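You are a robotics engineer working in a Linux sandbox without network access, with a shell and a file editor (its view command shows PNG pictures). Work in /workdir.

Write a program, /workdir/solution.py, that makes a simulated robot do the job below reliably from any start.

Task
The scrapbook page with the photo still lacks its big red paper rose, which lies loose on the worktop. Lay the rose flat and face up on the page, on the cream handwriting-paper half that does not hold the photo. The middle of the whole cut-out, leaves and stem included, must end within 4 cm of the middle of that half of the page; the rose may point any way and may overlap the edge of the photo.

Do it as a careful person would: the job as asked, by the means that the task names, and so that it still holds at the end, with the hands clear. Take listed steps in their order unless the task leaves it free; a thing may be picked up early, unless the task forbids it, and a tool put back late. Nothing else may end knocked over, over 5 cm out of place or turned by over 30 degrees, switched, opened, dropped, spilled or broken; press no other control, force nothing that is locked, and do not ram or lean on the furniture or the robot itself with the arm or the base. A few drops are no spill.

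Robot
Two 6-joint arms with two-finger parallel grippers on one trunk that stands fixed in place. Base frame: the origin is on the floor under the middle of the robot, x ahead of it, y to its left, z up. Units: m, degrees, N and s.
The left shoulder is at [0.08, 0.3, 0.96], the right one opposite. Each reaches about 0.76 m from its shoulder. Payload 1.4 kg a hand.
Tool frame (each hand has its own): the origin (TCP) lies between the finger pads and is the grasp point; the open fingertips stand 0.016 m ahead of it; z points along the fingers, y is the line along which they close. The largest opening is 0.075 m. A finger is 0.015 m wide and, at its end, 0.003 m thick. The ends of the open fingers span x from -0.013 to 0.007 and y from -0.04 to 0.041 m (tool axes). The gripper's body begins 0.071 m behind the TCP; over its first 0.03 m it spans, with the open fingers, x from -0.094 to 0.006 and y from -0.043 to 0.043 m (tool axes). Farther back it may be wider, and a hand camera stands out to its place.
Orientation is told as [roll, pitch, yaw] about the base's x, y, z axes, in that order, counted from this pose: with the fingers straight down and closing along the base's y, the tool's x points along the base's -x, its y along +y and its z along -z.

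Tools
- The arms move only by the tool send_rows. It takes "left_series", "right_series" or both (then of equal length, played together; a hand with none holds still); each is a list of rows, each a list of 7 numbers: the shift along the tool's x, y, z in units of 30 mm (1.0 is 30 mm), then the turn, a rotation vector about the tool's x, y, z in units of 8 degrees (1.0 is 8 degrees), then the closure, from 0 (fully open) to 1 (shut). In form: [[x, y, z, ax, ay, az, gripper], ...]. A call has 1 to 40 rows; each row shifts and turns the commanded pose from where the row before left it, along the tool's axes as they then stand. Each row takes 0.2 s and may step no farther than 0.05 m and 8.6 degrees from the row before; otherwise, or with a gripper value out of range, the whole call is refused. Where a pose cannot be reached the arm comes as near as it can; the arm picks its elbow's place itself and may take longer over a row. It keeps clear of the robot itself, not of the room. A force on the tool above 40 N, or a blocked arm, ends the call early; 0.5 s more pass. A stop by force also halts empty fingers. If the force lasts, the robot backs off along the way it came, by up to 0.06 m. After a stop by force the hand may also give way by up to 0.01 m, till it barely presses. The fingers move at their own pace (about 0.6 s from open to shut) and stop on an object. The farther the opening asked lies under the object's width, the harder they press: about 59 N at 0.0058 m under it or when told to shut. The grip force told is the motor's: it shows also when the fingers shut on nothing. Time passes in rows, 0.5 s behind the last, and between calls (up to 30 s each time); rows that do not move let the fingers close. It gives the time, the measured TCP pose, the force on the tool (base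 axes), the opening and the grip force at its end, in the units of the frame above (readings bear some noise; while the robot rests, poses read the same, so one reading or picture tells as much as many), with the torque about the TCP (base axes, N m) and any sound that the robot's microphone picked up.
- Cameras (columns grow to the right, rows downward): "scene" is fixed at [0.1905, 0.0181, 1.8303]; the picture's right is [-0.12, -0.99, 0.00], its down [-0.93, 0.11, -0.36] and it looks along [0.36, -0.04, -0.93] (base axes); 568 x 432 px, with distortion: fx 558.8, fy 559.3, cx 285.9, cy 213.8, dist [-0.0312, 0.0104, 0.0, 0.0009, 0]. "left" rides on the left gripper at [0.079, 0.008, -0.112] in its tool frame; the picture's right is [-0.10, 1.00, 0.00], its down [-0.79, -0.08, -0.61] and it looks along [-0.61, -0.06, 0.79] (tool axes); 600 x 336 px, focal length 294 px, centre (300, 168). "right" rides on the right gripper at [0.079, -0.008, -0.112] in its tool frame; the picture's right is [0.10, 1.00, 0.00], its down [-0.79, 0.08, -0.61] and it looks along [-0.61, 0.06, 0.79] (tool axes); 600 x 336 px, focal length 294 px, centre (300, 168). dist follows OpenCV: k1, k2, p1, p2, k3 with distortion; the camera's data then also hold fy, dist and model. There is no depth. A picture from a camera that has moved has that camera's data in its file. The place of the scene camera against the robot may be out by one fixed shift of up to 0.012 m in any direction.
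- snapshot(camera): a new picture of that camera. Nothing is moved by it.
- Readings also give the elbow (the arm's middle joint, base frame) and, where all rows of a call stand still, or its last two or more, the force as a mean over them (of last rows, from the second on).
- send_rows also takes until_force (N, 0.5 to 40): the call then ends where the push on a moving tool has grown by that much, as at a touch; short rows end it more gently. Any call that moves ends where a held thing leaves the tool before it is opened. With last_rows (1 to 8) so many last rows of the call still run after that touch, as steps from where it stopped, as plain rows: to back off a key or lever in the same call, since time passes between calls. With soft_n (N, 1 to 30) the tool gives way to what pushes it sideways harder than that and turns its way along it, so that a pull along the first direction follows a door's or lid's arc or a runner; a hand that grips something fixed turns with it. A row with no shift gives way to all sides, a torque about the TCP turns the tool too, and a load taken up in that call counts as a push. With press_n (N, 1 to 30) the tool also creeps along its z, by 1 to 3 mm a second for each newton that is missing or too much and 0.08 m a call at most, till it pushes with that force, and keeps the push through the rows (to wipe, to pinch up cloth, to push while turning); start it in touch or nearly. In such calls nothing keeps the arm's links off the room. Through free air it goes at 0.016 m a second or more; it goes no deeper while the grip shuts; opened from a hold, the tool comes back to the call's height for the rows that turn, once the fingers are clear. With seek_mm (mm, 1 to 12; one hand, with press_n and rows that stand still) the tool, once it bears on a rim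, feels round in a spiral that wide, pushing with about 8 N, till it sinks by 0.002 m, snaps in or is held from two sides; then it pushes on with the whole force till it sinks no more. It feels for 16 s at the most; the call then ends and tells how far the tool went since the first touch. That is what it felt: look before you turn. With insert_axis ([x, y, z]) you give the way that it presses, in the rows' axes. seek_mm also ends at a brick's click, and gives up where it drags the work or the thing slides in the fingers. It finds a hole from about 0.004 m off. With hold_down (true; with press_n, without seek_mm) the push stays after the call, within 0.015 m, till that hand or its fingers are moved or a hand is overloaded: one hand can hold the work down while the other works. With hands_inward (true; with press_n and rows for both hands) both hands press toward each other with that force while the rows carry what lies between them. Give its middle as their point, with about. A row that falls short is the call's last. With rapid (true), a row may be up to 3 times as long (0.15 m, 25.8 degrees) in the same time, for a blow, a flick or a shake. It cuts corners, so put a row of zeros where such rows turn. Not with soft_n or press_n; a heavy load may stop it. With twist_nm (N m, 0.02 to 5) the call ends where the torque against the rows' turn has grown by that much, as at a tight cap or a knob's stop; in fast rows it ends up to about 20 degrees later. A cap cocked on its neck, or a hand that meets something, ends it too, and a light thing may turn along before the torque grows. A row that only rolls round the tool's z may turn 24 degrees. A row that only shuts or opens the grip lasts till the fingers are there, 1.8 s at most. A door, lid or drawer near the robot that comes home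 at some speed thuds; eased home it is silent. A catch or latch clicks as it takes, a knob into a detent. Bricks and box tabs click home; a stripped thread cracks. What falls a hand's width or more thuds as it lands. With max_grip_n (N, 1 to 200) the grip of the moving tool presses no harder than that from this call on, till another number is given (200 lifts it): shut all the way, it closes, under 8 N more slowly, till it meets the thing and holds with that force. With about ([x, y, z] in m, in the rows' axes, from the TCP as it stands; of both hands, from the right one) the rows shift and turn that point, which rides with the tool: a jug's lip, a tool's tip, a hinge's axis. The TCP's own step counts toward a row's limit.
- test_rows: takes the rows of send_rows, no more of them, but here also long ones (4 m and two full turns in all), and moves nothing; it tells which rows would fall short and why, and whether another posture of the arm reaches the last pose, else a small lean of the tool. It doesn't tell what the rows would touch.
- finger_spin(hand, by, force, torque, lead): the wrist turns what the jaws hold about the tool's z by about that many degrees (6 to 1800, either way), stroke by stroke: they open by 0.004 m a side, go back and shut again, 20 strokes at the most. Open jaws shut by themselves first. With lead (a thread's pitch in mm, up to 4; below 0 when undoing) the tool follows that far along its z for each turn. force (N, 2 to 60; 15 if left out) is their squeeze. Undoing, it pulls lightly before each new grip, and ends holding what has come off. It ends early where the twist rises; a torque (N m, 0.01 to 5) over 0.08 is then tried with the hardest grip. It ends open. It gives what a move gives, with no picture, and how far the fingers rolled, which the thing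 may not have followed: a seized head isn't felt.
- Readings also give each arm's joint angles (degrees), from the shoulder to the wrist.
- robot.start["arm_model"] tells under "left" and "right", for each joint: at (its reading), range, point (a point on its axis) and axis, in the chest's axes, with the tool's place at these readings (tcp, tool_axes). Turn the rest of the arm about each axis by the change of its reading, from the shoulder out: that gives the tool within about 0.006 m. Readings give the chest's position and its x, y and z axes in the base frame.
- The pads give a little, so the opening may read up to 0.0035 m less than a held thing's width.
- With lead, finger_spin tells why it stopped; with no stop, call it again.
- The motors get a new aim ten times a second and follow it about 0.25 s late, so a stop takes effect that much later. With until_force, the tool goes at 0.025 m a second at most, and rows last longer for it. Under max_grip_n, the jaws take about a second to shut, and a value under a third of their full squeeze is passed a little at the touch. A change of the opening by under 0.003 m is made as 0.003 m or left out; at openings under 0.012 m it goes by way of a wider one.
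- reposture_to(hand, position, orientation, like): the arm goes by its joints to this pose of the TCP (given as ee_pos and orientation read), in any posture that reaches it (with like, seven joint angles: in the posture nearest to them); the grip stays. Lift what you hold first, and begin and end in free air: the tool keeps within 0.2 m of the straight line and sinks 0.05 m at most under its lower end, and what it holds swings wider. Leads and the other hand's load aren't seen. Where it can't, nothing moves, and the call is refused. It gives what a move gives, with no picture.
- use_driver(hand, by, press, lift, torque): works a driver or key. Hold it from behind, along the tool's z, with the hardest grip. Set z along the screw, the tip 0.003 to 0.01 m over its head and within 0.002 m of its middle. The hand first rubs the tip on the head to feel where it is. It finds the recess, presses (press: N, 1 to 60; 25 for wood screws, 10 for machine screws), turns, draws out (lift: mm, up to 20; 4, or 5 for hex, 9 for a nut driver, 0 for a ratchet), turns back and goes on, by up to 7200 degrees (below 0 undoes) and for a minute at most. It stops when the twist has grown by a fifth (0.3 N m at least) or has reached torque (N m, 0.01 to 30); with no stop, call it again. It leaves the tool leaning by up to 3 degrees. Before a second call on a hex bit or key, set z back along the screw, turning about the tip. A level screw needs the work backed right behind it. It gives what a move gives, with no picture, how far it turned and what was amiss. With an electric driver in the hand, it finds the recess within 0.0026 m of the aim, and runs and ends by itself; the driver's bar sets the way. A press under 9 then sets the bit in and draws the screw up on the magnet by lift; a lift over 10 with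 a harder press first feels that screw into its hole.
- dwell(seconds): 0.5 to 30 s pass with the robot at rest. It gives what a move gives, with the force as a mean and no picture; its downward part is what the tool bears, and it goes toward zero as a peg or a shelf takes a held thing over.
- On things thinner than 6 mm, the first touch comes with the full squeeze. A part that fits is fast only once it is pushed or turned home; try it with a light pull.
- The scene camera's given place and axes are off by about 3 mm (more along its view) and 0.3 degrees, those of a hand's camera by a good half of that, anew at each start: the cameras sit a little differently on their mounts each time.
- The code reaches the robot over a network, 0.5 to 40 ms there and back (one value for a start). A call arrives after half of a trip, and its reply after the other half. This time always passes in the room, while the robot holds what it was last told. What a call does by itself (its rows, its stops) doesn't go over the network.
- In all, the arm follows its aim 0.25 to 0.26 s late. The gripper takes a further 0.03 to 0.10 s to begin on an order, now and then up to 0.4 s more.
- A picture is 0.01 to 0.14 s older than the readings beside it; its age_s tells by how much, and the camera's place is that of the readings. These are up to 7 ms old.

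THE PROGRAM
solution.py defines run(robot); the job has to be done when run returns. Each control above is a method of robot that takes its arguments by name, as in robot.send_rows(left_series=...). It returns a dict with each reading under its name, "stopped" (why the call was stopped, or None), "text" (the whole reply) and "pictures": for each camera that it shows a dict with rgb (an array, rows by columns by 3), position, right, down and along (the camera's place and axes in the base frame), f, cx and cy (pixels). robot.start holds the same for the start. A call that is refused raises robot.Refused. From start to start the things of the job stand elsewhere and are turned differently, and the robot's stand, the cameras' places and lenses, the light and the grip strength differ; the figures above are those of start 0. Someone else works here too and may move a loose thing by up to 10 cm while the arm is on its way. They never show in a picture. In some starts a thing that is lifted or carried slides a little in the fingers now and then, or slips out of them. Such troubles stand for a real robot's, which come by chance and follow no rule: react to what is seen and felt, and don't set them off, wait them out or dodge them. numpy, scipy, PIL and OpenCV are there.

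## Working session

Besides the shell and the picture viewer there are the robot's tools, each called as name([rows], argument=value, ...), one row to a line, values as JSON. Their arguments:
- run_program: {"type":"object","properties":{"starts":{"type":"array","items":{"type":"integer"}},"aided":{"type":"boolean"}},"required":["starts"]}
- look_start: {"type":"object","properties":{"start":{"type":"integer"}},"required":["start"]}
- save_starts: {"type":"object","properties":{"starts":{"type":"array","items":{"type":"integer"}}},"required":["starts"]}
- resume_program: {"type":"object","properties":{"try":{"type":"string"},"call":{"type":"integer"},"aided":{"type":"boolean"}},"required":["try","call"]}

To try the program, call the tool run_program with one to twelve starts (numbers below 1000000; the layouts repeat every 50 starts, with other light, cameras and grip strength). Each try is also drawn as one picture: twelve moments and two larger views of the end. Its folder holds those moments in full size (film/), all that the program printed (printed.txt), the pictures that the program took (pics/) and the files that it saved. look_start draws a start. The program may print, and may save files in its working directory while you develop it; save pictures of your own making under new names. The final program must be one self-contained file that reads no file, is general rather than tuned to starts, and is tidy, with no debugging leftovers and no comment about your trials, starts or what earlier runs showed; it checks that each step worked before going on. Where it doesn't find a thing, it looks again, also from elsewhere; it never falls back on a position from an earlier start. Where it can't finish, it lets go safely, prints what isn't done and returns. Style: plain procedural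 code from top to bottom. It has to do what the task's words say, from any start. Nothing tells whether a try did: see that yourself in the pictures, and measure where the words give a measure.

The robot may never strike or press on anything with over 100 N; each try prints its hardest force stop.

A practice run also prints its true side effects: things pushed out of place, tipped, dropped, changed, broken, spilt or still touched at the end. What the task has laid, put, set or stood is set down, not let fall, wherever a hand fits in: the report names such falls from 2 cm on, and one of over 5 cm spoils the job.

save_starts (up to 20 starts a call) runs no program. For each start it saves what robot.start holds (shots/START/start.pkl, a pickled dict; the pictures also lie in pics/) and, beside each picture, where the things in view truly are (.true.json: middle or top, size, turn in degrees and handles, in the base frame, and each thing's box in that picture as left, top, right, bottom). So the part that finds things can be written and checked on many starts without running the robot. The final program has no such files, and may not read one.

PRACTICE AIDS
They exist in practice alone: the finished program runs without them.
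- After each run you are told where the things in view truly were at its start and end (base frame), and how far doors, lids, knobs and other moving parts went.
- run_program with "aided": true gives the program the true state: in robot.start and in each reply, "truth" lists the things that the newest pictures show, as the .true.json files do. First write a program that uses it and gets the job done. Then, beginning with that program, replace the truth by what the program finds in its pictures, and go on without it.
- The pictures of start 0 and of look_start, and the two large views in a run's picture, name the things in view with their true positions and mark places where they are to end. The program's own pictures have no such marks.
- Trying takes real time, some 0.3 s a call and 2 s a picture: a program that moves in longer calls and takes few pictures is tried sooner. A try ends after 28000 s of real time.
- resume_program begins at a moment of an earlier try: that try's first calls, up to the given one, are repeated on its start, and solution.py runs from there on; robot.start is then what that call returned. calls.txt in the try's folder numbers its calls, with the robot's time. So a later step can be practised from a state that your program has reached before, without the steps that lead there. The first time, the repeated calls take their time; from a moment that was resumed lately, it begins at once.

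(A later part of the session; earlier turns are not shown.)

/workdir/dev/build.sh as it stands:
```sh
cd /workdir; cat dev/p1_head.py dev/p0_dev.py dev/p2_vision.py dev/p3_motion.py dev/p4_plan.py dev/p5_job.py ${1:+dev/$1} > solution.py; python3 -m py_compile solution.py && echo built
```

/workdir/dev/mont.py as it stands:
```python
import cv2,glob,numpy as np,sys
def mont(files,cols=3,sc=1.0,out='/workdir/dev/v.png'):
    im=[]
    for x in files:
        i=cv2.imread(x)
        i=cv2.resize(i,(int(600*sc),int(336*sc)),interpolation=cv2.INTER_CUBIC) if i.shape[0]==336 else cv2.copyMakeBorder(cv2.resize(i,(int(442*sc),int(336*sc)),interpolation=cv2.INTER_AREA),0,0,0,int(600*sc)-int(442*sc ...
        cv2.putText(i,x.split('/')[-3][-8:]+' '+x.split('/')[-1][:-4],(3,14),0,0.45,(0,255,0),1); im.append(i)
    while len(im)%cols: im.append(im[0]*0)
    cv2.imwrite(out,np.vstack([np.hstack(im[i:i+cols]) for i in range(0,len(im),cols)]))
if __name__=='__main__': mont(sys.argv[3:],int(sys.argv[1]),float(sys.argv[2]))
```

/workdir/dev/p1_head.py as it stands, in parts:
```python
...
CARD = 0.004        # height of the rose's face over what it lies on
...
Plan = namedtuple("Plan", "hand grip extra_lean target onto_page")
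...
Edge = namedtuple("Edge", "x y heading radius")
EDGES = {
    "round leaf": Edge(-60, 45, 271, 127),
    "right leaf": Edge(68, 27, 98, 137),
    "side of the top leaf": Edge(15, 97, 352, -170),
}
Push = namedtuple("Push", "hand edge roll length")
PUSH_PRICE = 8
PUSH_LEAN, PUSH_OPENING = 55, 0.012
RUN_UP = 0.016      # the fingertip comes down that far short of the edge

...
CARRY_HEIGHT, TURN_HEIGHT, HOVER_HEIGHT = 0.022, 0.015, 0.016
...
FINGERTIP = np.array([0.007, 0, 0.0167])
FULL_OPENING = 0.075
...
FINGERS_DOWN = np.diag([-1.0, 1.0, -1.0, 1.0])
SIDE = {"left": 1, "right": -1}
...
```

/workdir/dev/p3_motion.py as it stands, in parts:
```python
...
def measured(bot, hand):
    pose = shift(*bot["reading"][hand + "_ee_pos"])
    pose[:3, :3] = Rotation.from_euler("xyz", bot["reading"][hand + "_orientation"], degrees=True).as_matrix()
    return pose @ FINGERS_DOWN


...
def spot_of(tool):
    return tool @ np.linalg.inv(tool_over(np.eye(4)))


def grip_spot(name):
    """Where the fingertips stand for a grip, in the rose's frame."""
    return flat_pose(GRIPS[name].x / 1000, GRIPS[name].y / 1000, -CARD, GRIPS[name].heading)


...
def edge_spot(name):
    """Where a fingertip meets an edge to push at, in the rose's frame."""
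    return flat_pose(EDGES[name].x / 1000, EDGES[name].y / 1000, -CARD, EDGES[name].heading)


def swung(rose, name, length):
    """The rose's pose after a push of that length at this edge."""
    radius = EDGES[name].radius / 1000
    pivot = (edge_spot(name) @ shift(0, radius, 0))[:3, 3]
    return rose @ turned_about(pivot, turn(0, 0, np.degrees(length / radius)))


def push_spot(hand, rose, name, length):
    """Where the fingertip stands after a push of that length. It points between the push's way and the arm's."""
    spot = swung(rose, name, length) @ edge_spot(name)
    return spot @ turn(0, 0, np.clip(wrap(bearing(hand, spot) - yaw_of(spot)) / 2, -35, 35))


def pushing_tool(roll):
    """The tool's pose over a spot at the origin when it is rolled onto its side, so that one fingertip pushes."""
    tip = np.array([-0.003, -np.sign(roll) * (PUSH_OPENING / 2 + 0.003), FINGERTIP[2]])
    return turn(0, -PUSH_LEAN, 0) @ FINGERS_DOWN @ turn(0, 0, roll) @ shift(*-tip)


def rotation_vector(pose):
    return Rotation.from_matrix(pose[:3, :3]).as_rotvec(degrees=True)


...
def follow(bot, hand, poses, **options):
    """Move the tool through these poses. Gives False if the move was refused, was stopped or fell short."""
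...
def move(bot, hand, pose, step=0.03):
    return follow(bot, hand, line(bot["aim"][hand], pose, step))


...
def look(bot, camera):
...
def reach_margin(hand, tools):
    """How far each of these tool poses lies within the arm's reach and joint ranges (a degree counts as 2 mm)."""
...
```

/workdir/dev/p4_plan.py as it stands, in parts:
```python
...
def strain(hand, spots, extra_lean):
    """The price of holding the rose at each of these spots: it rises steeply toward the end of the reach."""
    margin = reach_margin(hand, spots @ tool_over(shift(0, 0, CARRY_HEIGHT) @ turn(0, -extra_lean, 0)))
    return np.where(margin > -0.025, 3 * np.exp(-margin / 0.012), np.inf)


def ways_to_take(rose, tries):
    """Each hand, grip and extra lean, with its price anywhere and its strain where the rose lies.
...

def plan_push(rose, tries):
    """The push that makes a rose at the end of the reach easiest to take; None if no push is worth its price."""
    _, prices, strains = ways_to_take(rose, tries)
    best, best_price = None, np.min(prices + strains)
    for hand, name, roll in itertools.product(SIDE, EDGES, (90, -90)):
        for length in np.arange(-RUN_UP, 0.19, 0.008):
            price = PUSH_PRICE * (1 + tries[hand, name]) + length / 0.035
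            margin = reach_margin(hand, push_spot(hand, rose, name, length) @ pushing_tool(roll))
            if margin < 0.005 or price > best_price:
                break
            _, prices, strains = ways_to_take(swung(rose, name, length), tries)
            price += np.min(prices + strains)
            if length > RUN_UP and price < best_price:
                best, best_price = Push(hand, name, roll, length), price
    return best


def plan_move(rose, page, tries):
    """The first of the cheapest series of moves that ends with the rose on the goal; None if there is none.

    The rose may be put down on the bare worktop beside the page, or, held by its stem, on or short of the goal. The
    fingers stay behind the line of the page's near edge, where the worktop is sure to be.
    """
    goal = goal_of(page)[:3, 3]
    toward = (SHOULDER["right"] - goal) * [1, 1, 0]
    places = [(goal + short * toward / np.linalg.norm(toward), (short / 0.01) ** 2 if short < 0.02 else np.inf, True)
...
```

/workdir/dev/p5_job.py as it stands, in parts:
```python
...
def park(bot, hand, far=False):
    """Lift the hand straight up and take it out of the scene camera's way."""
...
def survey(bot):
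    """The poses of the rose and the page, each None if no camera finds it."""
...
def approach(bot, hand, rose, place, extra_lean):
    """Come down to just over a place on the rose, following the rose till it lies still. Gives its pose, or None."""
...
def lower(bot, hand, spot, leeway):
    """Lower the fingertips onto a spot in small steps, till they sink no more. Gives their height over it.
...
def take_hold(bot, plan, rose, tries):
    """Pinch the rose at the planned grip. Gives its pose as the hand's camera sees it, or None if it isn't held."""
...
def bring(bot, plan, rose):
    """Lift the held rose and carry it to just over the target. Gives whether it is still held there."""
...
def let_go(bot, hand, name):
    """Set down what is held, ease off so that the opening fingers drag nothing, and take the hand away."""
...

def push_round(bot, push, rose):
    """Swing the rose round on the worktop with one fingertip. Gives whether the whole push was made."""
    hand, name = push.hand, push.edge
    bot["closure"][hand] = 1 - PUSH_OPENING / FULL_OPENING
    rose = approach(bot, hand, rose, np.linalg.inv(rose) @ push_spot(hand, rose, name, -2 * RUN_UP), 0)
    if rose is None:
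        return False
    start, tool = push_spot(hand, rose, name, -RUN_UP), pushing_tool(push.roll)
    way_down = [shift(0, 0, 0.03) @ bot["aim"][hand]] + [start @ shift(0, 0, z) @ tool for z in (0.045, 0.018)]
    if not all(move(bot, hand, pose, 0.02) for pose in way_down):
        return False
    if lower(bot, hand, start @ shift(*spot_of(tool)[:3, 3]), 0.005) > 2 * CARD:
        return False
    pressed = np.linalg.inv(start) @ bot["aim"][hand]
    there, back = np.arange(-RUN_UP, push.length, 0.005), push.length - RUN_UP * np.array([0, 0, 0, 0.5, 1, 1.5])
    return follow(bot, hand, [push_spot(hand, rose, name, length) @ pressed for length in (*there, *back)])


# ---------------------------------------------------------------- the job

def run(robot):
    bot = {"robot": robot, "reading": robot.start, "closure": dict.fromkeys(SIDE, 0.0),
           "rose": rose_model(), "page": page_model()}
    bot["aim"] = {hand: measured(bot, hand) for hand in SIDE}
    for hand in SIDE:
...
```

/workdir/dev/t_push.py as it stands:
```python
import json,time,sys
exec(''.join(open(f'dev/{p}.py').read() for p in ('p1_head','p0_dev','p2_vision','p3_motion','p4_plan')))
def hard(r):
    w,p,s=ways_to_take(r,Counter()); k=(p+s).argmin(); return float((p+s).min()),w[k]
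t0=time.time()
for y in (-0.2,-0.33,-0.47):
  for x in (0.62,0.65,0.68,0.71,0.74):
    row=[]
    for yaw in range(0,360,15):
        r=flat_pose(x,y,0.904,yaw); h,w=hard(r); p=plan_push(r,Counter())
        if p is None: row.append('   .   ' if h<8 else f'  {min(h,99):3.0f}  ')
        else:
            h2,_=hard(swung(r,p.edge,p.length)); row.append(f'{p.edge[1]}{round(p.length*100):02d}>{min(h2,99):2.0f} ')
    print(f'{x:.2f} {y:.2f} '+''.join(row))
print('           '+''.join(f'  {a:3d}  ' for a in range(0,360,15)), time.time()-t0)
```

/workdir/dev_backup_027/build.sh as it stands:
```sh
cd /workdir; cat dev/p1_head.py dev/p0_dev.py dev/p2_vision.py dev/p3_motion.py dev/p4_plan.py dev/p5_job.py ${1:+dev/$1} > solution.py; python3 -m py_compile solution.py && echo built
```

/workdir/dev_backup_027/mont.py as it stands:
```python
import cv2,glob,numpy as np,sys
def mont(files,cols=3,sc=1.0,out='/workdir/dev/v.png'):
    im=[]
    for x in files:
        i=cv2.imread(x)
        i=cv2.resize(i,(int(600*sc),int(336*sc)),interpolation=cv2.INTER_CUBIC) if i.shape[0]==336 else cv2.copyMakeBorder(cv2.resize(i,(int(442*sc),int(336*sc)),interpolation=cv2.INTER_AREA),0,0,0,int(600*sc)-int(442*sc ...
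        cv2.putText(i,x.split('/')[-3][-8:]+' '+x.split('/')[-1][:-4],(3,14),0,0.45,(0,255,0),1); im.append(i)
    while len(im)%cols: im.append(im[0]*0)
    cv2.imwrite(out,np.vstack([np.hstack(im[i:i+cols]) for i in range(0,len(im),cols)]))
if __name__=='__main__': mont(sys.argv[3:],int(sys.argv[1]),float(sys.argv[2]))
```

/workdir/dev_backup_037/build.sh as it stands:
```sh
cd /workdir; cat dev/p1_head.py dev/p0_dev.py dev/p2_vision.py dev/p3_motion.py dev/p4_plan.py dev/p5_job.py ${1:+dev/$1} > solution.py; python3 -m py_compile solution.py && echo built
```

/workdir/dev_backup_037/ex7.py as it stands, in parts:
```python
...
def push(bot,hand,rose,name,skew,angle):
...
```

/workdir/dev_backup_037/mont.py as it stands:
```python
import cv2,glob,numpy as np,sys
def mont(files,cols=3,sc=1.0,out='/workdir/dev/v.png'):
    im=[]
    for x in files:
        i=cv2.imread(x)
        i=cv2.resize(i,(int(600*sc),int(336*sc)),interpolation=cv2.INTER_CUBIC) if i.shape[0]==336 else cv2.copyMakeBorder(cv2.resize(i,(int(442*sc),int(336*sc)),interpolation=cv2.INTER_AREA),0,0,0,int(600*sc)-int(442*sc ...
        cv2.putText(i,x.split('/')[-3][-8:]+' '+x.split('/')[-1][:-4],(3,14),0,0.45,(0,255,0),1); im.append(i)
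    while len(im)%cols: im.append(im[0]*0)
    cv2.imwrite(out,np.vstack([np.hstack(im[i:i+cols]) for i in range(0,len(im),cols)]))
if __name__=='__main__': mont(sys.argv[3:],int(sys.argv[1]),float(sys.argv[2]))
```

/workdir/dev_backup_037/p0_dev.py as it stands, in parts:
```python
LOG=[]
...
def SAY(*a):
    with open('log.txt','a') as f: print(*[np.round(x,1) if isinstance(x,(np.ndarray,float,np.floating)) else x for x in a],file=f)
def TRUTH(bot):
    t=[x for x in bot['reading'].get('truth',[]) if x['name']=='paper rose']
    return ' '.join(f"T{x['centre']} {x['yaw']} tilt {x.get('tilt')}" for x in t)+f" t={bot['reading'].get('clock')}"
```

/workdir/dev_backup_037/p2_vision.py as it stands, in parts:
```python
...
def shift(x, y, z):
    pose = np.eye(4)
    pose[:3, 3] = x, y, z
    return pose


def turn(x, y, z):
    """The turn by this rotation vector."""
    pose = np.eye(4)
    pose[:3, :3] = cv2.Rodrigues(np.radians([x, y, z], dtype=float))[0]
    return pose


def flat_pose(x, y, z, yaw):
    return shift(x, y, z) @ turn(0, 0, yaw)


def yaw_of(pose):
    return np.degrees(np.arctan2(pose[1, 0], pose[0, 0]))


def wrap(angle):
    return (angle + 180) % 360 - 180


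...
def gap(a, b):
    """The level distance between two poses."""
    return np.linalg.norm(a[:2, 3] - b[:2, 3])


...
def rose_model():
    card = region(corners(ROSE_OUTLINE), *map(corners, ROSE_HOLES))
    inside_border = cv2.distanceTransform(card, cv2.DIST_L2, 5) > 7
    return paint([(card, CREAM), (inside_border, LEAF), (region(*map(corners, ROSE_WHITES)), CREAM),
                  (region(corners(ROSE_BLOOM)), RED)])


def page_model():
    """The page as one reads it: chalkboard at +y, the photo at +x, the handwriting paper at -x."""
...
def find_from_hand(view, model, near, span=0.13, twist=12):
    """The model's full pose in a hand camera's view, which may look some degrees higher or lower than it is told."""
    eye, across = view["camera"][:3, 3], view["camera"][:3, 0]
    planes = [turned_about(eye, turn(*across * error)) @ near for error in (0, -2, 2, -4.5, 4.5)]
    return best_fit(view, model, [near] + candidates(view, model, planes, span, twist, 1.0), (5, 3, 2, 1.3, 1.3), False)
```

```bash
cd /workdir && cut -c1-200 runs/044*/log.txt | tail -14; python3 dev/mont.py 3 0.8 $(ls runs/044_start31/pics/*_right.png | tail -9)
```

```text
survey scene [ 679.1 -372.1   23.3] [627.1   3.7 -90.1] [(0.71, 1.0), (0.66, 1.0)] T[0.672, -0.378, 0.903] 23.0 tilt 0 t=29.5
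Push(hand='right', edge='side of the top leaf', roll=90, length=np.float64(0.112))
   high chg 7.3 tip [-27.    0.9  60.9] tilt [ 0.2 -2.5] [(0.71, 0.82)] T[0.672, -0.378, 0.903] 23.0 tilt 0 t=34.1
   low chg 1.8 tip [ 0.9 -2.4 23.6] tilt [ 0.3 -2.7] [(0.65, 0.68)] T[0.672, -0.378, 0.903] 23.0 tilt 0 t=35.9
   land [2.2, 0.9, 28.3, 10.3] .. [-0.8, -0.1, 9.8, 7.8] [0.1, 0.0, 4.9, 6.9] [0.2, 0.2, 3.3, 7.8] [0.8, 0.3, 3.1, 10.1] [-0.9, 0.1, 3.0]
   at -1.0 [ 0.2 -2.8  2.4] 11.8 [-6.3, -0.9, 1.3] ([679, -380, 903], 18.0, 0)
   at 19.0 [-1.1 -3.1  1.9] 11.8 [-8.6, 1.1, -0.8] ([687, -381, 903], 13.0, 0)
   at 39.0 [-0.5 -1.5  1.3] 11.8 [-7.3, 0.7, 1.6] ([696, -383, 903], 8.0, 0)
   at 59.0 [-1.7 -2.   0.6] 11.8 [-6.2, -0.7, 0.6] ([703, -387, 903], 3.0, 0)
   at 79.0 [-0.9 -1.1  0.1] 11.8 [-7.7, -0.1, 0.5] ([710, -391, 903], -3.0, 0)
   at 99.0 [-1.4 -1.9  0.1] 11.8 [-7.8, -0.2, 0.0] ([716, -396, 903], -8.0, 0)
   at 112.0 [-0.9 -1.3  1. ] 11.8 [-8.3, -0.2, -0.2] ([719, -399, 903], -12.0, 0)
   at 88.0 [ 6.2 -2.6  0.8] 11.5 [13.2, 0.3, -0.8] ([719, -399, 903], -12.0, 0)
   up ([719, -399, 903], -12.0, 0)
```

View /workdir/dev/v.png

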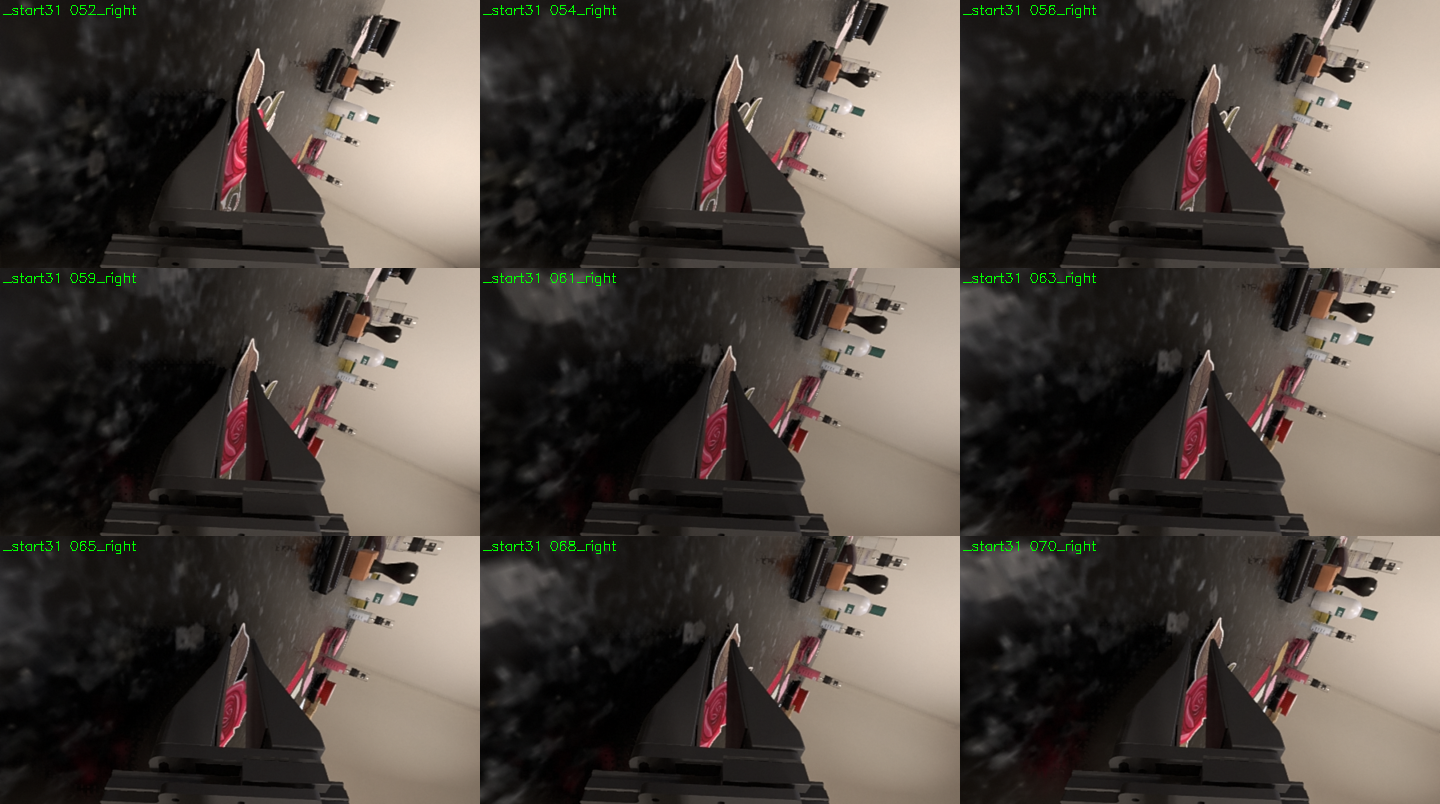

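```bash
cd /workdir && cat > dev/ex18.py <<'EOF'
def T(bot):
    t=[x for x in bot['reading']['truth'] if x['name']=='paper rose']
    return (np.round(np.array(t[0]['centre'])*1000).astype(int).tolist(),t[0]['yaw'],t[0].get('tilt')) if t else None
def run(robot):
    bot = {"robot": robot, "reading": robot.start, "closure": dict.fromkeys(SIDE, 0.84)}
    bot["aim"] = {hand: measured(bot, hand) for hand in SIDE}
    hand='right'
    look(bot,hand); SAY('now',T(bot),bot['reading']['right_width'],bot['reading']['right_gripper_force'],bot['reading']['right_ee_pos'])
    for i in range(4):
        move(bot,hand,shift(0,0,0.012)@bot['aim'][hand],0.01); look(bot,hand); SAY('   up',T(bot),bot['reading']['right_width'],bot['reading']['right_gripper_force'],bot['reading']['right_ee_pos'],bot['reading']['text'][-200:].replace('\n','|'))
EOF
sh dev/build.sh ex18.py
```

```text
built
```

resume_program(try="040_start31", call=43, aided=true)

```text
start 31: the program ran to its end; ended at 61 s after 9 calls; force stops 0; side effects: rose is still touched; rose doesn't lie flat; picture: runs/045_start31/film.png
truly, at the start (base frame, m): paper rose middle [0.634, -0.413, 0.903], turned 24.0 degrees; scrapbook page middle [0.62, 0.0, 0.9], turned -90.0 degrees; foam square middle [0.733, 0.293, 0.901], turned -90.0 degrees; foam square middle [0.733, 0.281, 0.901], turned -90.0 degrees; foam square middle [0.733, 0.269, 0.901], turned -90.0 degrees; foam square middle [0.745, 0.269, 0.901], turned -90.0 degrees; foam square middle [0.745, 0.256, 0.901], turned -90.0 degrees; foam square middle [0.745, 0.244, 0.901], turned -90.0 degrees; foam square middle [0.745, 0.231, 0.901], turned -90.0 degrees; foam square middle [0.758, 0.256, 0.901], turned -90.0 degrees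; foam square middle [0.758, 0.244, 0.901], turned -90.0 degrees; foam square middle [0.758, 0.231, 0.901], turned -90.0 degrees; foam square middle [0.758, 0.219, 0.901], turned -90.0 degrees; foam square middle [0.758, 0.207, 0.901], turned -90.0 degrees; foam square liner middle [0.77, 0.25, 0.9], turned -90.0 degrees; foam square middle [0.77, 0.231, 0.901], turned -90.0 degrees
truly, at the end (base frame, m): paper rose middle [0.721, -0.376, 0.912], turned -6.0 degrees; scrapbook page middle [0.62, 0.0, 0.9], turned -90.0 degrees; brown ink pad middle [0.992, -0.308, 0.91], turned -103.0 degrees; lid of the brown ink pad middle [0.992, -0.308, 0.906], turned -103.0 degrees; ink blending tool middle [0.999, -0.31, 0.956], turned -104.0 degrees; park photo middle [0.572, -0.042, 0.901], turned -90.0 degrees; red border strip middle [0.91, -0.5, 0.9], turned -88.0 degrees; cream border strip middle [0.916, -0.552, 0.9], turned -91.0 degrees; black border strip middle [0.906, -0.604, 0.9], turned -88.0 degrees; border punch lever middle [1.122, -0.33, 0.935], turned to -0.0 degrees (shut 0.0, open 14.0); kraft tag middle [1.05, -0.505, 0.9], turned -96.0 degrees; border punch middle [1.122, -0.327, 0.912], turned -100.0 degrees; top left drawer unit drawer middle [0.677, 0.6, 0.779], slid to 0.0 (shut 0.0, open 0.475); grey border strip middle [0.913, -0.656, 0.9], turned -86.0 degrees; foam square middle [0.733, 0.306, 0.901], turned -90.0 degrees; foam square middle [0.733, 0.293, 0.901], turned -90.0 degrees
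truly, parts that move: top right drawer unit drawer slides from 0 (shut) to 475 (open) mm: 0 at the start, 0 to 0 on the way, 0 at the end; top left drawer unit drawer slides from 0 (shut) to 475 (open) mm: 0 at the start, 0 to 0 on the way, 0 at the end; second right drawer unit drawer slides from 0 (shut) to 475 (open) mm: 0 at the start, 0 to 0 on the way, 0 at the end; border punch lever turns from 0 (shut) to 14 (open) degrees: -0 at the start, -0 to -0 on the way, -0 at the end
```

```bash
cd /workdir && cut -c1-150 runs/045*/log.txt | tail -14; python3 - <<'EOF'
import cv2,glob,numpy as np
f=sorted(glob.glob('runs/045_start31/pics/*_right.png'))[-5:]
ims=[cv2.resize(cv2.imread(x)[40:240,220:380],(320,400),interpolation=cv2.INTER_CUBIC) for x in f]
cv2.imwrite('dev/v.png',np.clip(np.hstack(ims)*1.8,0,255).astype('uint8'))
EOF
```

```text
now ([724, -377, 903], -11.0, 0) 0.0 0.0 [0.7351, -0.2789, 0.927]
   up ([723, -377, 903], -9.0, 0) 0.0 0.1 [0.7321, -0.2793, 0.9273] ght_elbow: [0.2829, -0.3031, 1.1291]|right joints allow a turn about the tool's z 
   up ([721, -377, 903], -8.0, 0) 0.0 0.1 [0.7285, -0.2793, 0.9278] right_elbow: [0.2811, -0.303, 1.131]|right joints allow a turn about the tool's z 
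   up ([721, -377, 907], -7.0, 7) 0.0 0.0 [0.7275, -0.2784, 0.9378] right_elbow: [0.2788, -0.303, 1.133]|right joints allow a turn about the tool's z 
   up ([721, -376, 912], -6.0, 15) 0.0 0.2 [0.7291, -0.2785, 0.9493] ight_elbow: [0.2779, -0.3031, 1.134]|right joints allow a turn about the tool's z
```

View /workdir/dev/v.png

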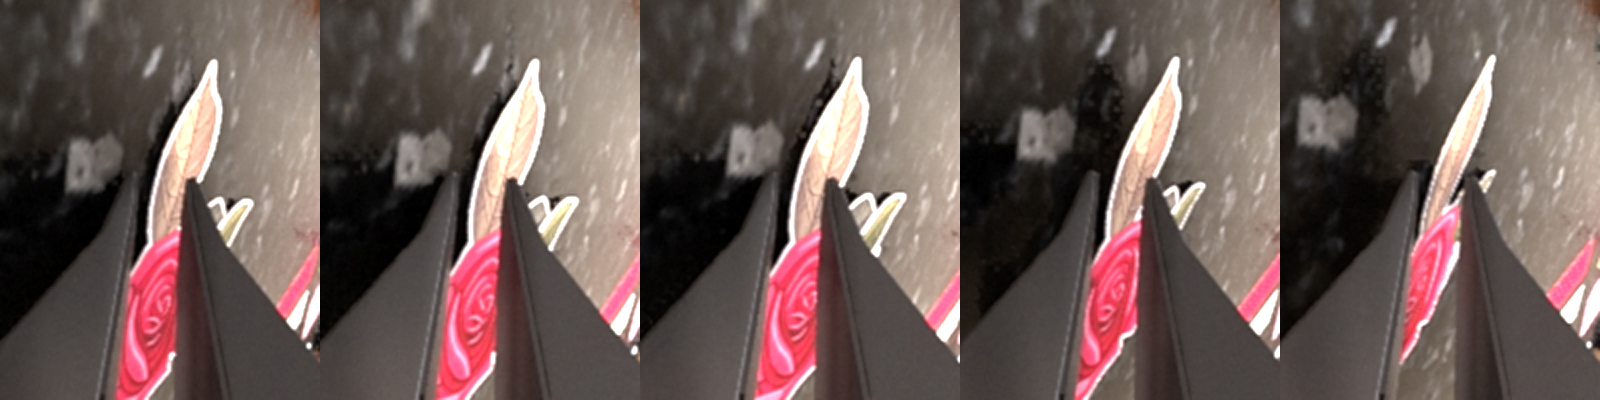

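```bash
cd /workdir && python3 - <<'EOF'
def sub(path, old, new):
    s=open(path).read(); assert s.count(old)==1, (path, old, s.count(old)); open(path,'w').write(s.replace(old,new))
sub('dev/p1_head.py','PUSH_LEAN, PUSH_OPENING = 55, 0.012\nRUN_UP = 0.016 ','PUSH_LEAN = 55\nRUN_UP = 0.02  ')
s=open('dev/p3_motion.py').read()
a=s.index("def pushing_tool"); b=s.index("def rotation_vector")
s=s[:a]+'''def pushing_tool(roll):
    """The pose of the shut tool with its tip at the origin, rolled onto its side so that it can lean and reach far."""
    tip = np.array([-0.003, -0.003 * np.sign(roll), FINGERTIP[2]])
    return turn(0, -PUSH_LEAN, 0) @ FINGERS_DOWN @ turn(0, 0, roll) @ shift(*-tip)


'''+s[b:]
open('dev/p3_motion.py','w').write(s)
s=open('dev/p5_job.py').read()
a=s.index("def push_round"); b=s.index("# ---------------------------------------------------------------- the job")
s=s[:a]+'''def push_round(bot, push, rose):
    """Swing the rose round with shut fingers, which can't get under the card. Gives whether the push was made."""
    hand, name, tool = push.hand, push.edge, pushing_tool(push.roll)
    bot["closure"][hand] = 1
    rose = approach(bot, hand, rose, np.linalg.inv(rose) @ push_spot(hand, rose, name, -0.035), 0)
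    if rose is None or not move(bot, hand, shift(0, 0, 0.03) @ bot["aim"][hand]):
        return False
    if not move(bot, hand, push_spot(hand, rose, name, -0.035) @ shift(0, 0, 0.04) @ tool):
        return False
    LOG.clear()  # DEV
    seen = find_from_hand(look(bot, hand), bot["rose"], rose)
    SAY("   rolled", None if seen is None else (np.linalg.inv(rose @ edge_spot(name)) @ seen @ edge_spot(name))[:3, 3] * 1000, None if seen is None else rotation_vector(seen @ turn(0, 0, -yaw_of(seen)))[:2], LOG, TRUTH(bot))  # DEV
    rose = rose if seen is None else seen
    start = push_spot(hand, rose, name, -RUN_UP)
    if not move(bot, hand, start @ shift(0, 0, HOVER_HEIGHT) @ tool, 0.01):
        return False
    if lower(bot, hand, start @ shift(*spot_of(tool)[:3, 3]), 0.005) > 2 * CARD:
        return False
    pressed = np.linalg.inv(start) @ bot["aim"][hand]
    there, back = np.arange(-RUN_UP, push.length, 0.005), push.length - RUN_UP * np.array([0, 0, 0, 0.5, 1, 1.5])
    return follow(bot, hand, [push_spot(hand, rose, name, length) @ pressed for length in (*there, *back)])


'''+s[b:]
open('dev/p5_job.py','w').write(s)
EOF
cat > dev/ex19.py <<'EOF'
def put(bot,x,y,yaw):
    """bring the rose to this pose with normal grips (or pushes)"""
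    target=flat_pose(x,y,0.904,yaw); tries=Counter()
    for _ in range(8):
        rose,page=survey(bot)
        if gap(rose,target)<0.02 and abs(wrap(yaw_of(rose)-yaw))<10: return rose
        ways,p,s=ways_to_take(rose,tries)
        mids=[target]+[flat_pose(0.53,-0.31,0.904,a) for a in range(0,360,10)]
        S=np.array([[strain(h,m@grip_spot(n),e) if (m@grip_spot(n))[0,3]>page[0,3]-0.152 else np.inf for m in mids] for h,n,e in ways])
        togo=np.r_[0,np.full(36,np.inf)]
        for _ in range(3): togo=np.minimum(togo,np.min(S+p+np.min(S+togo,axis=1,keepdims=True),axis=0))
        tot=p+s+S+togo; w,c=np.unravel_index(tot.argmin(),tot.shape)
        if not np.isfinite(tot.min()): SAY('put: no way'); return rose
        plan=Plan(*ways[w],mids[c],False); SAY('   put',*plan[:3],c)
        r=take_hold(bot,plan,rose,tries[plan.hand,plan.grip])
        if r is None or not bring(bot,plan,r): SAY('   put FAILED')
        let_go(bot,plan.hand,plan.grip); tries[plan.hand,plan.grip]+=1
    return rose
def run(robot):
    bot = {"robot": robot, "reading": robot.start, "closure": dict.fromkeys(SIDE, 0.0),
           "rose": rose_model(), "page": page_model()}
    bot["aim"] = {hand: measured(bot, hand) for hand in SIDE}
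    for hand in SIDE: park(bot,hand)
    for at,name,length in TESTS:
        rose=put(bot,*at) if at else survey(bot)[0]
        L=np.arange(-RUN_UP,length,0.008)
        roll=max((90,-90),key=lambda r:min(reach_margin('right',push_spot('right',rose,name,l)@pushing_tool(r)) for l in L))
        ok=push_round(bot,Push('right',name,roll,length),rose)
        park(bot,'right')
        new=survey(bot)[0]; want=swung(rose,name,length)
        SAY('RESULT',name,roll,ok,'from',np.r_[rose[:2,3]*1000,yaw_of(rose)].round(),'turned',round(wrap(yaw_of(new)-yaw_of(rose))),'want',round(wrap(yaw_of(want)-yaw_of(rose))),'off',((new-want)[:2,3]*1000).round(),TRUTH(bot))
TESTS=[(None,'side of the top leaf',0.11),((0.62,-0.33,15),'side of the top leaf',0.09),((0.62,-0.36,20),'side of the top leaf',0.09),((0.64,-0.3,200),'right leaf',0.08),((0.64,-0.33,185),'right leaf',0.11),((0.62,-0.33,35),'round leaf',0.12)]
EOF
sh dev/build.sh ex19.py
```

```text
built
```

resume_program(try="034_start31", call=19, aided=true)

```text
start 31: the program crashed; ended at 177 s after 95 calls; force stops 0; side effects: rose tipped; rose is still touched; picture: runs/046_start31/film.png
truly, at the start (base frame, m): paper rose middle [0.634, -0.413, 0.903], turned 24.0 degrees; scrapbook page middle [0.62, 0.0, 0.9], turned -90.0 degrees; foam square middle [0.733, 0.293, 0.901], turned -90.0 degrees; foam square middle [0.733, 0.281, 0.901], turned -90.0 degrees; foam square middle [0.733, 0.269, 0.901], turned -90.0 degrees; foam square middle [0.745, 0.269, 0.901], turned -90.0 degrees; foam square middle [0.745, 0.256, 0.901], turned -90.0 degrees; foam square middle [0.745, 0.244, 0.901], turned -90.0 degrees; foam square middle [0.745, 0.231, 0.901], turned -90.0 degrees; foam square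 middle [0.758, 0.256, 0.901], turned -90.0 degrees; foam square middle [0.758, 0.244, 0.901], turned -90.0 degrees; foam square middle [0.758, 0.231, 0.901], turned -90.0 degrees; foam square middle [0.758, 0.219, 0.901], turned -90.0 degrees; foam square middle [0.758, 0.207, 0.901], turned -90.0 degrees; foam square liner middle [0.77, 0.25, 0.9], turned -90.0 degrees; foam square middle [0.77, 0.231, 0.901], turned -90.0 degrees
truly, at the end (base frame, m): paper rose middle [0.381, -0.501, 0.909], turned 103.0 degrees; scrapbook page middle [0.62, 0.0, 0.9], turned -90.0 degrees; top right drawer unit drawer middle [0.677, -0.6, 0.779], slid to 0.0 (shut 0.0, open 0.475); foam square middle [0.733, 0.306, 0.901], turned -90.0 degrees
truly, parts that move: top right drawer unit drawer slides from 0 (shut) to 475 (open) mm: 0 at the start, 0 to 0 on the way, 0 at the end; top left drawer unit drawer slides from 0 (shut) to 475 (open) mm: 0 at the start, 0 to 0 on the way, 0 at the end; border punch lever turns from 0 (shut) to 14 (open) degrees: -0 at the start, -0 to -0 on the way, -0 at the end; top middle drawer unit drawer slides from 0 (shut) to 475 (open) mm: 0 at the start, 0 to 0 on the way, 0 at the end
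Traceback (most recent call last):
  File "solution.py", line 815, in run
    rose=put(bot,*at) if at else survey(bot)[0]
         ~~~^^^^^^^^^
  File "solution.py", line 796, in put
    if gap(rose,target)<0.02 and abs(wrap(yaw_of(rose)-yaw))<10: return rose
       ~~~^^^^^^^^^^^^^
  File "solution.py", line 133, in gap
    return np.linalg.norm(a[:2, 3] - b[:2, 3])
                          ~^^^^^^^
TypeError: 'NoneType' object is not subscriptable
```

```bash
cd /workdir && grep -v settled runs/046*/log.txt | cut -c1-200 | head -40; ls runs/046_start31/pics | grep png | tr '\n' ' '
```

```text
survey scene [ 679.1 -372.1   23.3] [627.1   3.7 -90.1] [(0.71, 1.0), (0.66, 1.0)] T[0.672, -0.378, 0.903] 23.0 tilt 0 t=29.5
   high chg 7.5 tip [-26.8   1.4  60.2] tilt [ 0.3 -2.5] [(0.72, 0.85)] T[0.672, -0.378, 0.903] 23.0 tilt 0 t=34.1
   low chg 1.3 tip [ 1.  -3.  25.2] tilt [ 0.2 -2.8] [(0.65, 0.73)] T[0.672, -0.378, 0.903] 23.0 tilt 0 t=36.0
   rolled None None [(0.9, 0.17), (0.9, 0.16), (0.91, 0.16), (0.9, 0.17), (0.9, 0.16)] T[0.672, -0.378, 0.903] 23.0 tilt 0 t=42.0
   land [-1.7, -0.3, 20.1, 4.1] .. [2.2, -1.1, 8.3, 8.3] [1.5, 0.3, 4.3, 8.3] [1.5, 0.2, 3.9, 10.4] [1.4, -0.0, 3.6, 12.6] [-1.2, -0.2, 3.5]
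survey scene [ 679.1 -372.2   23.2] [627.1   3.7 -90.1] [(0.71, 1.0), (0.66, 1.0)] T[0.672, -0.378, 0.903] 23.0 tilt 0 t=62.2
RESULT side of the top leaf 90 True from [ 679. -372.   23.] turned 0 want -37 off [-46.   2.] T[0.672, -0.378, 0.903] 23.0 tilt 0 t=62.2
survey scene [ 679.1 -372.2   23.2] [627.1   3.7 -90.1] [(0.71, 1.0), (0.66, 1.0)] T[0.672, -0.378, 0.903] 23.0 tilt 0 t=62.2
put: no way
   high chg 7.3 tip [-25.8   2.5  59.7] tilt [ 0.3 -2.5] [(0.72, 0.83)] T[0.672, -0.378, 0.903] 23.0 tilt 0 t=69.3
   low chg 1.7 tip [ 2.  -0.9 24.2] tilt [ 0.3 -2.7] [(0.65, 0.72)] T[0.672, -0.378, 0.903] 23.0 tilt 0 t=71.1
   rolled None None [(0.91, 0.17), (0.91, 0.17), (0.91, 0.17), (0.91, 0.17), (0.91, 0.17)] T[0.672, -0.378, 0.903] 23.0 tilt 0 t=77.1
   land [-2.1, -1.5, 18.4, 2.4] .. [1.2, 0.3, 7.3, 7.3] [-0.3, 0.7, 4.2, 6.7] [-0.0, 0.2, 2.7, 7.7] [0.6, 0.4, 2.7, 10.2] [-1.3, -1.0, 2.8]
survey scene [ 449.2 -538.3   93.9] [627.1   3.7 -90.1] [(0.43, 1.0), (0.43, 1.0), (0.43, 1.0), (0.25, 1.0), (0.66, 1.0)] T[0.449, -0.526, 0.957] 97.0 tilt 35 t=96.5
RESULT side of the top leaf 90 True from [ 679. -372.   23.] turned 71 want -30 off [-268. -167.] T[0.449, -0.526, 0.957] 97.0 tilt 35 t=96.5
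survey scene [ 449.  -538.3   93.9] [627.1   3.7 -90.1] [(0.43, 1.0), (0.43, 1.0), (0.43, 1.0), (0.24, 1.0), (0.66, 1.0)] T[0.449, -0.526, 0.957] 97.0 tilt 35 t=96.5
   put right stem from above 5 0
   not seen False [(0.05, 0.85), (0.06, 0.93), (0.06, 0.88), (0.05, 0.85), (0.07, 0.94)] T[0.525, -0.569, 0.932] 108.0 tilt 43 t=103.9
   put FAILED
survey scene [ 454.7 -543.2   91.4] [627.1   3.7 -90.1] [(0.46, 1.0), (0.32, 1.0), (0.46, 1.0), (0.19, 1.0), (0.66, 1.0)] T[0.452, -0.531, 0.952] 108.0 tilt 57 t=109.3
   put right stem from above 5 0
   not seen False [(0.06, 0.83), (0.03, 0.89), (0.06, 0.73), (0.02, 0.71), (0.12, 0.86)] T[0.529, -0.577, 0.932] 105.0 tilt 43 t=113.9
   put FAILED
survey scene None [627.1   3.7 -90.1] [(0.34, 1.0), (0.23, 1.0), (0.18, 1.0), (0.34, 1.0), (0.66, 1.0)] T[0.451, -0.534, 0.953] 111.0 tilt 61 t=119.2
survey scene None [627.1   3.7 -90.1] [(0.12, 1.0), (0.07, 1.0), (0.11, 1.0), (0.09, 1.0)] T[0.229, -0.665, 0.907] 8.0 tilt 82 t=128.6
survey right None [627.1   3.7 -90.1] [(0.11, 1.0), (0.23, 0.99), (0.18, 0.93), (0.18, 0.93), (0.29, 1.0)] T[0.385, -0.5, 0.909] 102.0 tilt 85 t=136.9
survey left None [627.1   3.7 -90.1] [(0.09, 0.96), (0.2, 1.0), (0.21, 1.0), (0.16, 0.96), (0.19, 0.75)] T[0.375, -0.502, 0.908] 66.0 tilt 93 t=148.7
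survey right None [627.1   3.7 -90.1] [(0.05, 0.97), (0.21, 0.99), (0.21, 0.99), (0.2, 1.0), (0.2, 0.99)] T[0.374, -0.504, 0.916] 61.0 tilt 92 t=159.3
survey right None [627.1   3.7 -90.1] [(0.07, 1.0), (0.07, 1.0), (0.11, 1.0), (0.11, 0.96), (0.09, 1.0)] T[0.386, -0.504, 0.909] 72.0 tilt 86 t=167.9
survey left None [627.1   3.7 -90.1] [(0.08, 1.0), (0.31, 0.77), (0.31, 0.77), (0.3, 0.58), (0.27, 0.67)] T[0.38, -0.501, 0.909] 103.0 tilt 88 t=177.4
024_scene.png 032_scene.png 034_right.png 037_right.png 042_right.png 058_scene.png 059_scene.png 061_right.png 064_right.png 069_right.png 085_scene.png 086_scene.png 088_right.png 093_scene.png 095_right.png 100_scene.png 108_scene.png 110_right.png 117_left.png 123_right.png 129_right.png 135_left.png 
```

```bash
cd /workdir && python3 - <<'EOF'
def sub(path, old, new):
    s=open(path).read(); assert s.count(old)==1, (path, old, s.count(old)); open(path,'w').write(s.replace(old,new))
sub('dev/p1_head.py','PUSH_LEAN = 55\n','PUSH_LEANS = {44: 0, 50: 1, 55: 2}      # of the fingers in a push, and the price\nPUSH_OPENING = 0.012\n')
sub('dev/p1_head.py','''EDGES = {
    "round leaf": Edge(-60, 45, 271, 127),
    "right leaf": Edge(68, 27, 98, 137),
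    "side of the top leaf": Edge(15, 97, 352, -170),
}
Push = namedtuple("Push", "hand edge roll length")''','''EDGES = {"round leaf": Edge(-60, 45, 271, 127), "right leaf": Edge(68, 27, 98, 137)}
Push = namedtuple("Push", "hand edge roll lean length")''')
s=open('dev/p3_motion.py').read()
a=s.index("def pushing_tool"); b=s.index("def rotation_vector")
s=s[:a]+'''def pushing_tool(roll, lean):
    """The tool's pose with one fingertip at the origin: rolled onto its side, it can lean and reach further."""
    tip = np.array([-0.003, -np.sign(roll) * (PUSH_OPENING / 2 + 0.003), FINGERTIP[2]])
    return turn(0, -lean, 0) @ FINGERS_DOWN @ turn(0, 0, roll) @ shift(*-tip)


'''+s[b:]
open('dev/p3_motion.py','w').write(s)
s=open('dev/p4_plan.py').read()
a=s.index("def plan_push"); b=s.index("def plan_move")
s=s[:a]+'''def plan_push(rose, tries):
    """The push that makes a rose at the end of the reach easiest to take; None if no push is worth its price."""
    _, prices, strains = ways_to_take(rose, tries)
    best, best_price = None, np.min(prices + strains)
    for hand, name, roll, lean in itertools.product(SIDE, EDGES, (90, -90), PUSH_LEANS):
        for length in np.arange(-RUN_UP, 0.19, 0.01):
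            price = PUSH_PRICE * (1 + tries[hand, name]) + PUSH_LEANS[lean] + length / 0.035
            margin = reach_margin(hand, push_spot(hand, rose, name, length) @ pushing_tool(roll, lean))
            if margin < 0.005 or price > best_price:
                break
            _, prices, strains = ways_to_take(swung(rose, name, length), tries)
            price += np.min(prices + strains)
            if length > RUN_UP and price < best_price:
                best, best_price = Push(hand, name, roll, lean, length), price
    return best


'''+s[b:]
open('dev/p4_plan.py','w').write(s)
s=open('dev/p5_job.py').read()
a=s.index("def push_round"); b=s.index("# ---------------------------------------------------------------- the job")
s=s[:a]+'''def push_round(bot, push, rose):
    """Swing the rose round on the worktop with one fingertip. Gives whether the whole push was made."""
    hand, name, tool = push.hand, push.edge, pushing_tool(push.roll, push.lean)
    bot["closure"][hand] = 1 - PUSH_OPENING / FULL_OPENING
    rose = approach(bot, hand, rose, np.linalg.inv(rose) @ push_spot(hand, rose, name, -0.035), 0)
    if rose is None:
        return False
    start = push_spot(hand, rose, name, -RUN_UP)
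    way_down = [shift(0, 0, 0.03) @ bot["aim"][hand]] + [start @ shift(0, 0, z) @ tool for z in (0.045, HOVER_HEIGHT)]
    if not all(move(bot, hand, pose, 0.02) for pose in way_down):
        return False
    if lower(bot, hand, start @ shift(*spot_of(tool)[:3, 3]), 0.005) > 2 * CARD:
        return False
    pressed = np.linalg.inv(start) @ bot["aim"][hand]
    there, back = np.arange(-RUN_UP, push.length, 0.005), push.length - RUN_UP * np.array([0, 0, 0, 0.5, 1, 1.5])
    return follow(bot, hand, [push_spot(hand, rose, name, length) @ pressed for length in (*there, *back)])


'''+s[b:]
open('dev/p5_job.py','w').write(s)
s=open('dev/ex19.py').read()
s=s.replace("for at,name,length in TESTS","for at,name,length,lean in TESTS").replace("pushing_tool(r)","pushing_tool(r,lean)").replace("Push('right',name,roll,length)","Push('right',name,roll,lean,length)").replace("SAY('RESULT',name,roll,","SAY('RESULT',name,roll,lean,")
s=s[:s.index("TESTS=[")]+"TESTS=[(None,'round leaf',0.14,44),((0.64,-0.3,200),'right leaf',0.08,44),((0.64,-0.33,185),'right leaf',0.11,50),((0.63,-0.33,15),'round leaf',0.16,44),((0.65,-0.28,205),'right leaf',0.07,55),((0.63,-0.3,45),'round leaf',0.11,44)]\n"
open('dev/ex19.py','w').write(s)
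EOF
sed -i 's/row.append(f.{p.edge\[1\]}/row.append(f'"'"'{p.edge[1].upper() if p.lean>50 else p.edge[1] if p.lean<50 else {"o":"0","i":"1"}[p.edge[1]]}/' dev/t_push.py
export OMP_NUM_THREADS=1 OPENBLAS_NUM_THREADS=1; python3 dev/t_push.py;  sh dev/build.sh ex19.py
```

```text
0.62 -0.20    .      .      .      .      .      .      .      .      .      .      .      .      .      .      .      .      .      .      .      .      .      .      .      .   
0.65 -0.20    .      .      12     10     12     .      .      .      .      .      .      .      .      .      .      .      .      .      .      .      .      .      .      .   
0.68 -0.20    .      .   o16> 6 o14> 3 o09> 3    .      .      .      .      .      .      .      .      .       8     10     .      .      .      .      .      .      .      .   
0.71 -0.20    .      11  015>12 013> 7 o10> 5     9     .      .      .      .      .      .      .      13  i08> 2 i05> 2    .      .      .      .      .      .      .      .   
0.74 -0.20    .      99     99  O13>13 010> 9 o06> 6    .      .      .      .      .      .      15     33  I11> 2 106> 3    .      .      .      .      .      .      .      .   
0.62 -0.33    .      .      .      .      .      .      .      .      .      .      .      .      .      .      .      .      .      .      .      .      .      .      .      .   
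0.65 -0.33    .       9      9      9     .      .      .      .      .      .      .      .      .      .      .      .      .      .      .      .      .      .      .      .   
0.68 -0.33    .   o16> 6 o15> 3 o09> 3    .      .      .      .      .      .      .      .      .      .       9     .      .      .      .      .      .      .      .      .   
0.71 -0.33    .   016>11 o12> 8 o11> 4 o07> 3    .      .      .      .      .      .      .      12  i09> 2 i05> 2    .      .      .      .      .      .      .      .      .   
0.74 -0.33    13     99  O14>12 011> 8 o06> 6    .      .      .      .      .      .      10     24  I11> 2 107> 2     8     .      .      .      .      .      .      .      .   
0.62 -0.47    .      .       8     .      .      .      .      .      .      .      .      .      .      .      .      .      .      .      .      .      .      .      .      .   
0.65 -0.47    15  o14> 3 o09> 3    .      .      .      .      .      .      .      .      .      .      .      .      .      .      .      .      .      .      .      .      .   
0.68 -0.47 017>10 o13> 7 o12> 4 o07> 3    .      .      .      .      .      .      .      11     11  i07> 1    .      .      .      .      .      .      .      .      .      .   
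0.71 -0.47    99  013>13 012> 7 o08> 5    .      .      .      .      .      .      .      18  111> 2 i07> 2     9     .      .      .      .      .      .      .      .      .   
0.74 -0.47    99     99  O11>15 008>10    12     .      .      .      .      .      11     99  I09>11 I08> 4 104> 4    .      .      .      .      .      .      .      .      16  
               0     15     30     45     60     75     90    105    120    135    150    165    180    195    210    225    240    255    270    285    300    315    330    345   17.086405754089355
built
```

resume_program(try="034_start31", call=19, aided=true)

```text
start 31: the program crashed; ended at 446 s after 329 calls; force stops 0; side effects: rose tipped; rose is still touched; rose doesn't lie flat; picture: runs/047_start31/film.png
truly, at the start (base frame, m): paper rose middle [0.634, -0.413, 0.903], turned 24.0 degrees; scrapbook page middle [0.62, 0.0, 0.9], turned -90.0 degrees; foam square middle [0.733, 0.293, 0.901], turned -90.0 degrees; foam square middle [0.733, 0.281, 0.901], turned -90.0 degrees; foam square middle [0.733, 0.269, 0.901], turned -90.0 degrees; foam square middle [0.745, 0.269, 0.901], turned -90.0 degrees; foam square middle [0.745, 0.256, 0.901], turned -90.0 degrees; foam square middle [0.745, 0.244, 0.901], turned -90.0 degrees; foam square middle [0.745, 0.231, 0.901], turned -90.0 degrees; foam square middle [0.758, 0.256, 0.901], turned -90.0 degrees; foam square middle [0.758, 0.244, 0.901], turned -90.0 degrees; foam square middle [0.758, 0.231, 0.901], turned -90.0 degrees; foam square middle [0.758, 0.219, 0.901], turned -90.0 degrees; foam square middle [0.758, 0.207, 0.901], turned -90.0 degrees; foam square liner middle [0.77, 0.25, 0.9], turned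 -90.0 degrees; foam square middle [0.77, 0.231, 0.901], turned -90.0 degrees
truly, at the end (base frame, m): paper rose middle [0.353, -0.525, 0.924], turned -42.0 degrees; scrapbook page middle [0.62, 0.0, 0.9], turned -90.0 degrees; top right drawer unit drawer middle [0.677, -0.6, 0.779], slid to 0.0 (shut 0.0, open 0.475); foam square middle [0.733, 0.306, 0.901], turned -90.0 degrees; foam square middle [0.733, 0.293, 0.901], turned -90.0 degrees
truly, parts that move: top right drawer unit drawer slides from 0 (shut) to 475 (open) mm: 0 at the start, 0 to 0 on the way, 0 at the end; top left drawer unit drawer slides from 0 (shut) to 475 (open) mm: 0 at the start, 0 to 0 on the way, 0 at the end; second right drawer unit drawer slides from 0 (shut) to 475 (open) mm: 0 at the start, 0 to 0 on the way, 0 at the end; top middle drawer unit drawer slides from 0 (shut) to 475 (open) mm: 0 at the start, 0 to 0 on the way, 0 at the end; second middle drawer unit drawer slides from 0 (shut) to 475 (open) mm: 0 at the start, 0 to 0 on the way, 0 at the end
A move ended early: stopped in row 8 (right hand): the held thing left the tool; the commanded pose is now the measured one
A move ended early: stopped in row 4 (right hand): the held thing left the tool; the commanded pose is now the measured one
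A move ended early: stopped in row 4 (right hand): the held thing left the tool; the commanded pose is now the measured one
A move ended early: stopped in row 4 (right hand): the held thing left the tool; the commanded pose is now the measured one
A move ended early: stopped in row 4 (right hand): the held thing left the tool; the commanded pose is now the measured one
A move ended early: stopped in row 4 (right hand): the held thing left the tool; the commanded pose is now the measured one
A move ended early: stopped in row 4 (right hand): the held thing left the tool; the commanded pose is now the measured one
A move ended early: stopped in row 4 (right hand): the held thing left the tool; the commanded pose is now the measured one
Traceback (most recent call last):
  File "solution.py", line 813, in run
    SAY('RESULT',name,roll,lean,ok,'from',np.r_[rose[:2,3]*1000,yaw_of(rose)].round(),'turned',round(wrap(yaw_of(new)-yaw_of(rose))),'want',round(wrap(yaw_of(want)-yaw_of(rose))),'off',((new-want)[:2,3]*1000).round(),TRUTH(bot))
                                                                                                          ~~~~~~^^^^^
  File "solution.py", line 117, in yaw_of
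    return np.degrees(np.arctan2(pose[1, 0], pose[0, 0]))
                                 ~~~~^^^^^^
TypeError: 'NoneType' object is not subscriptable
```

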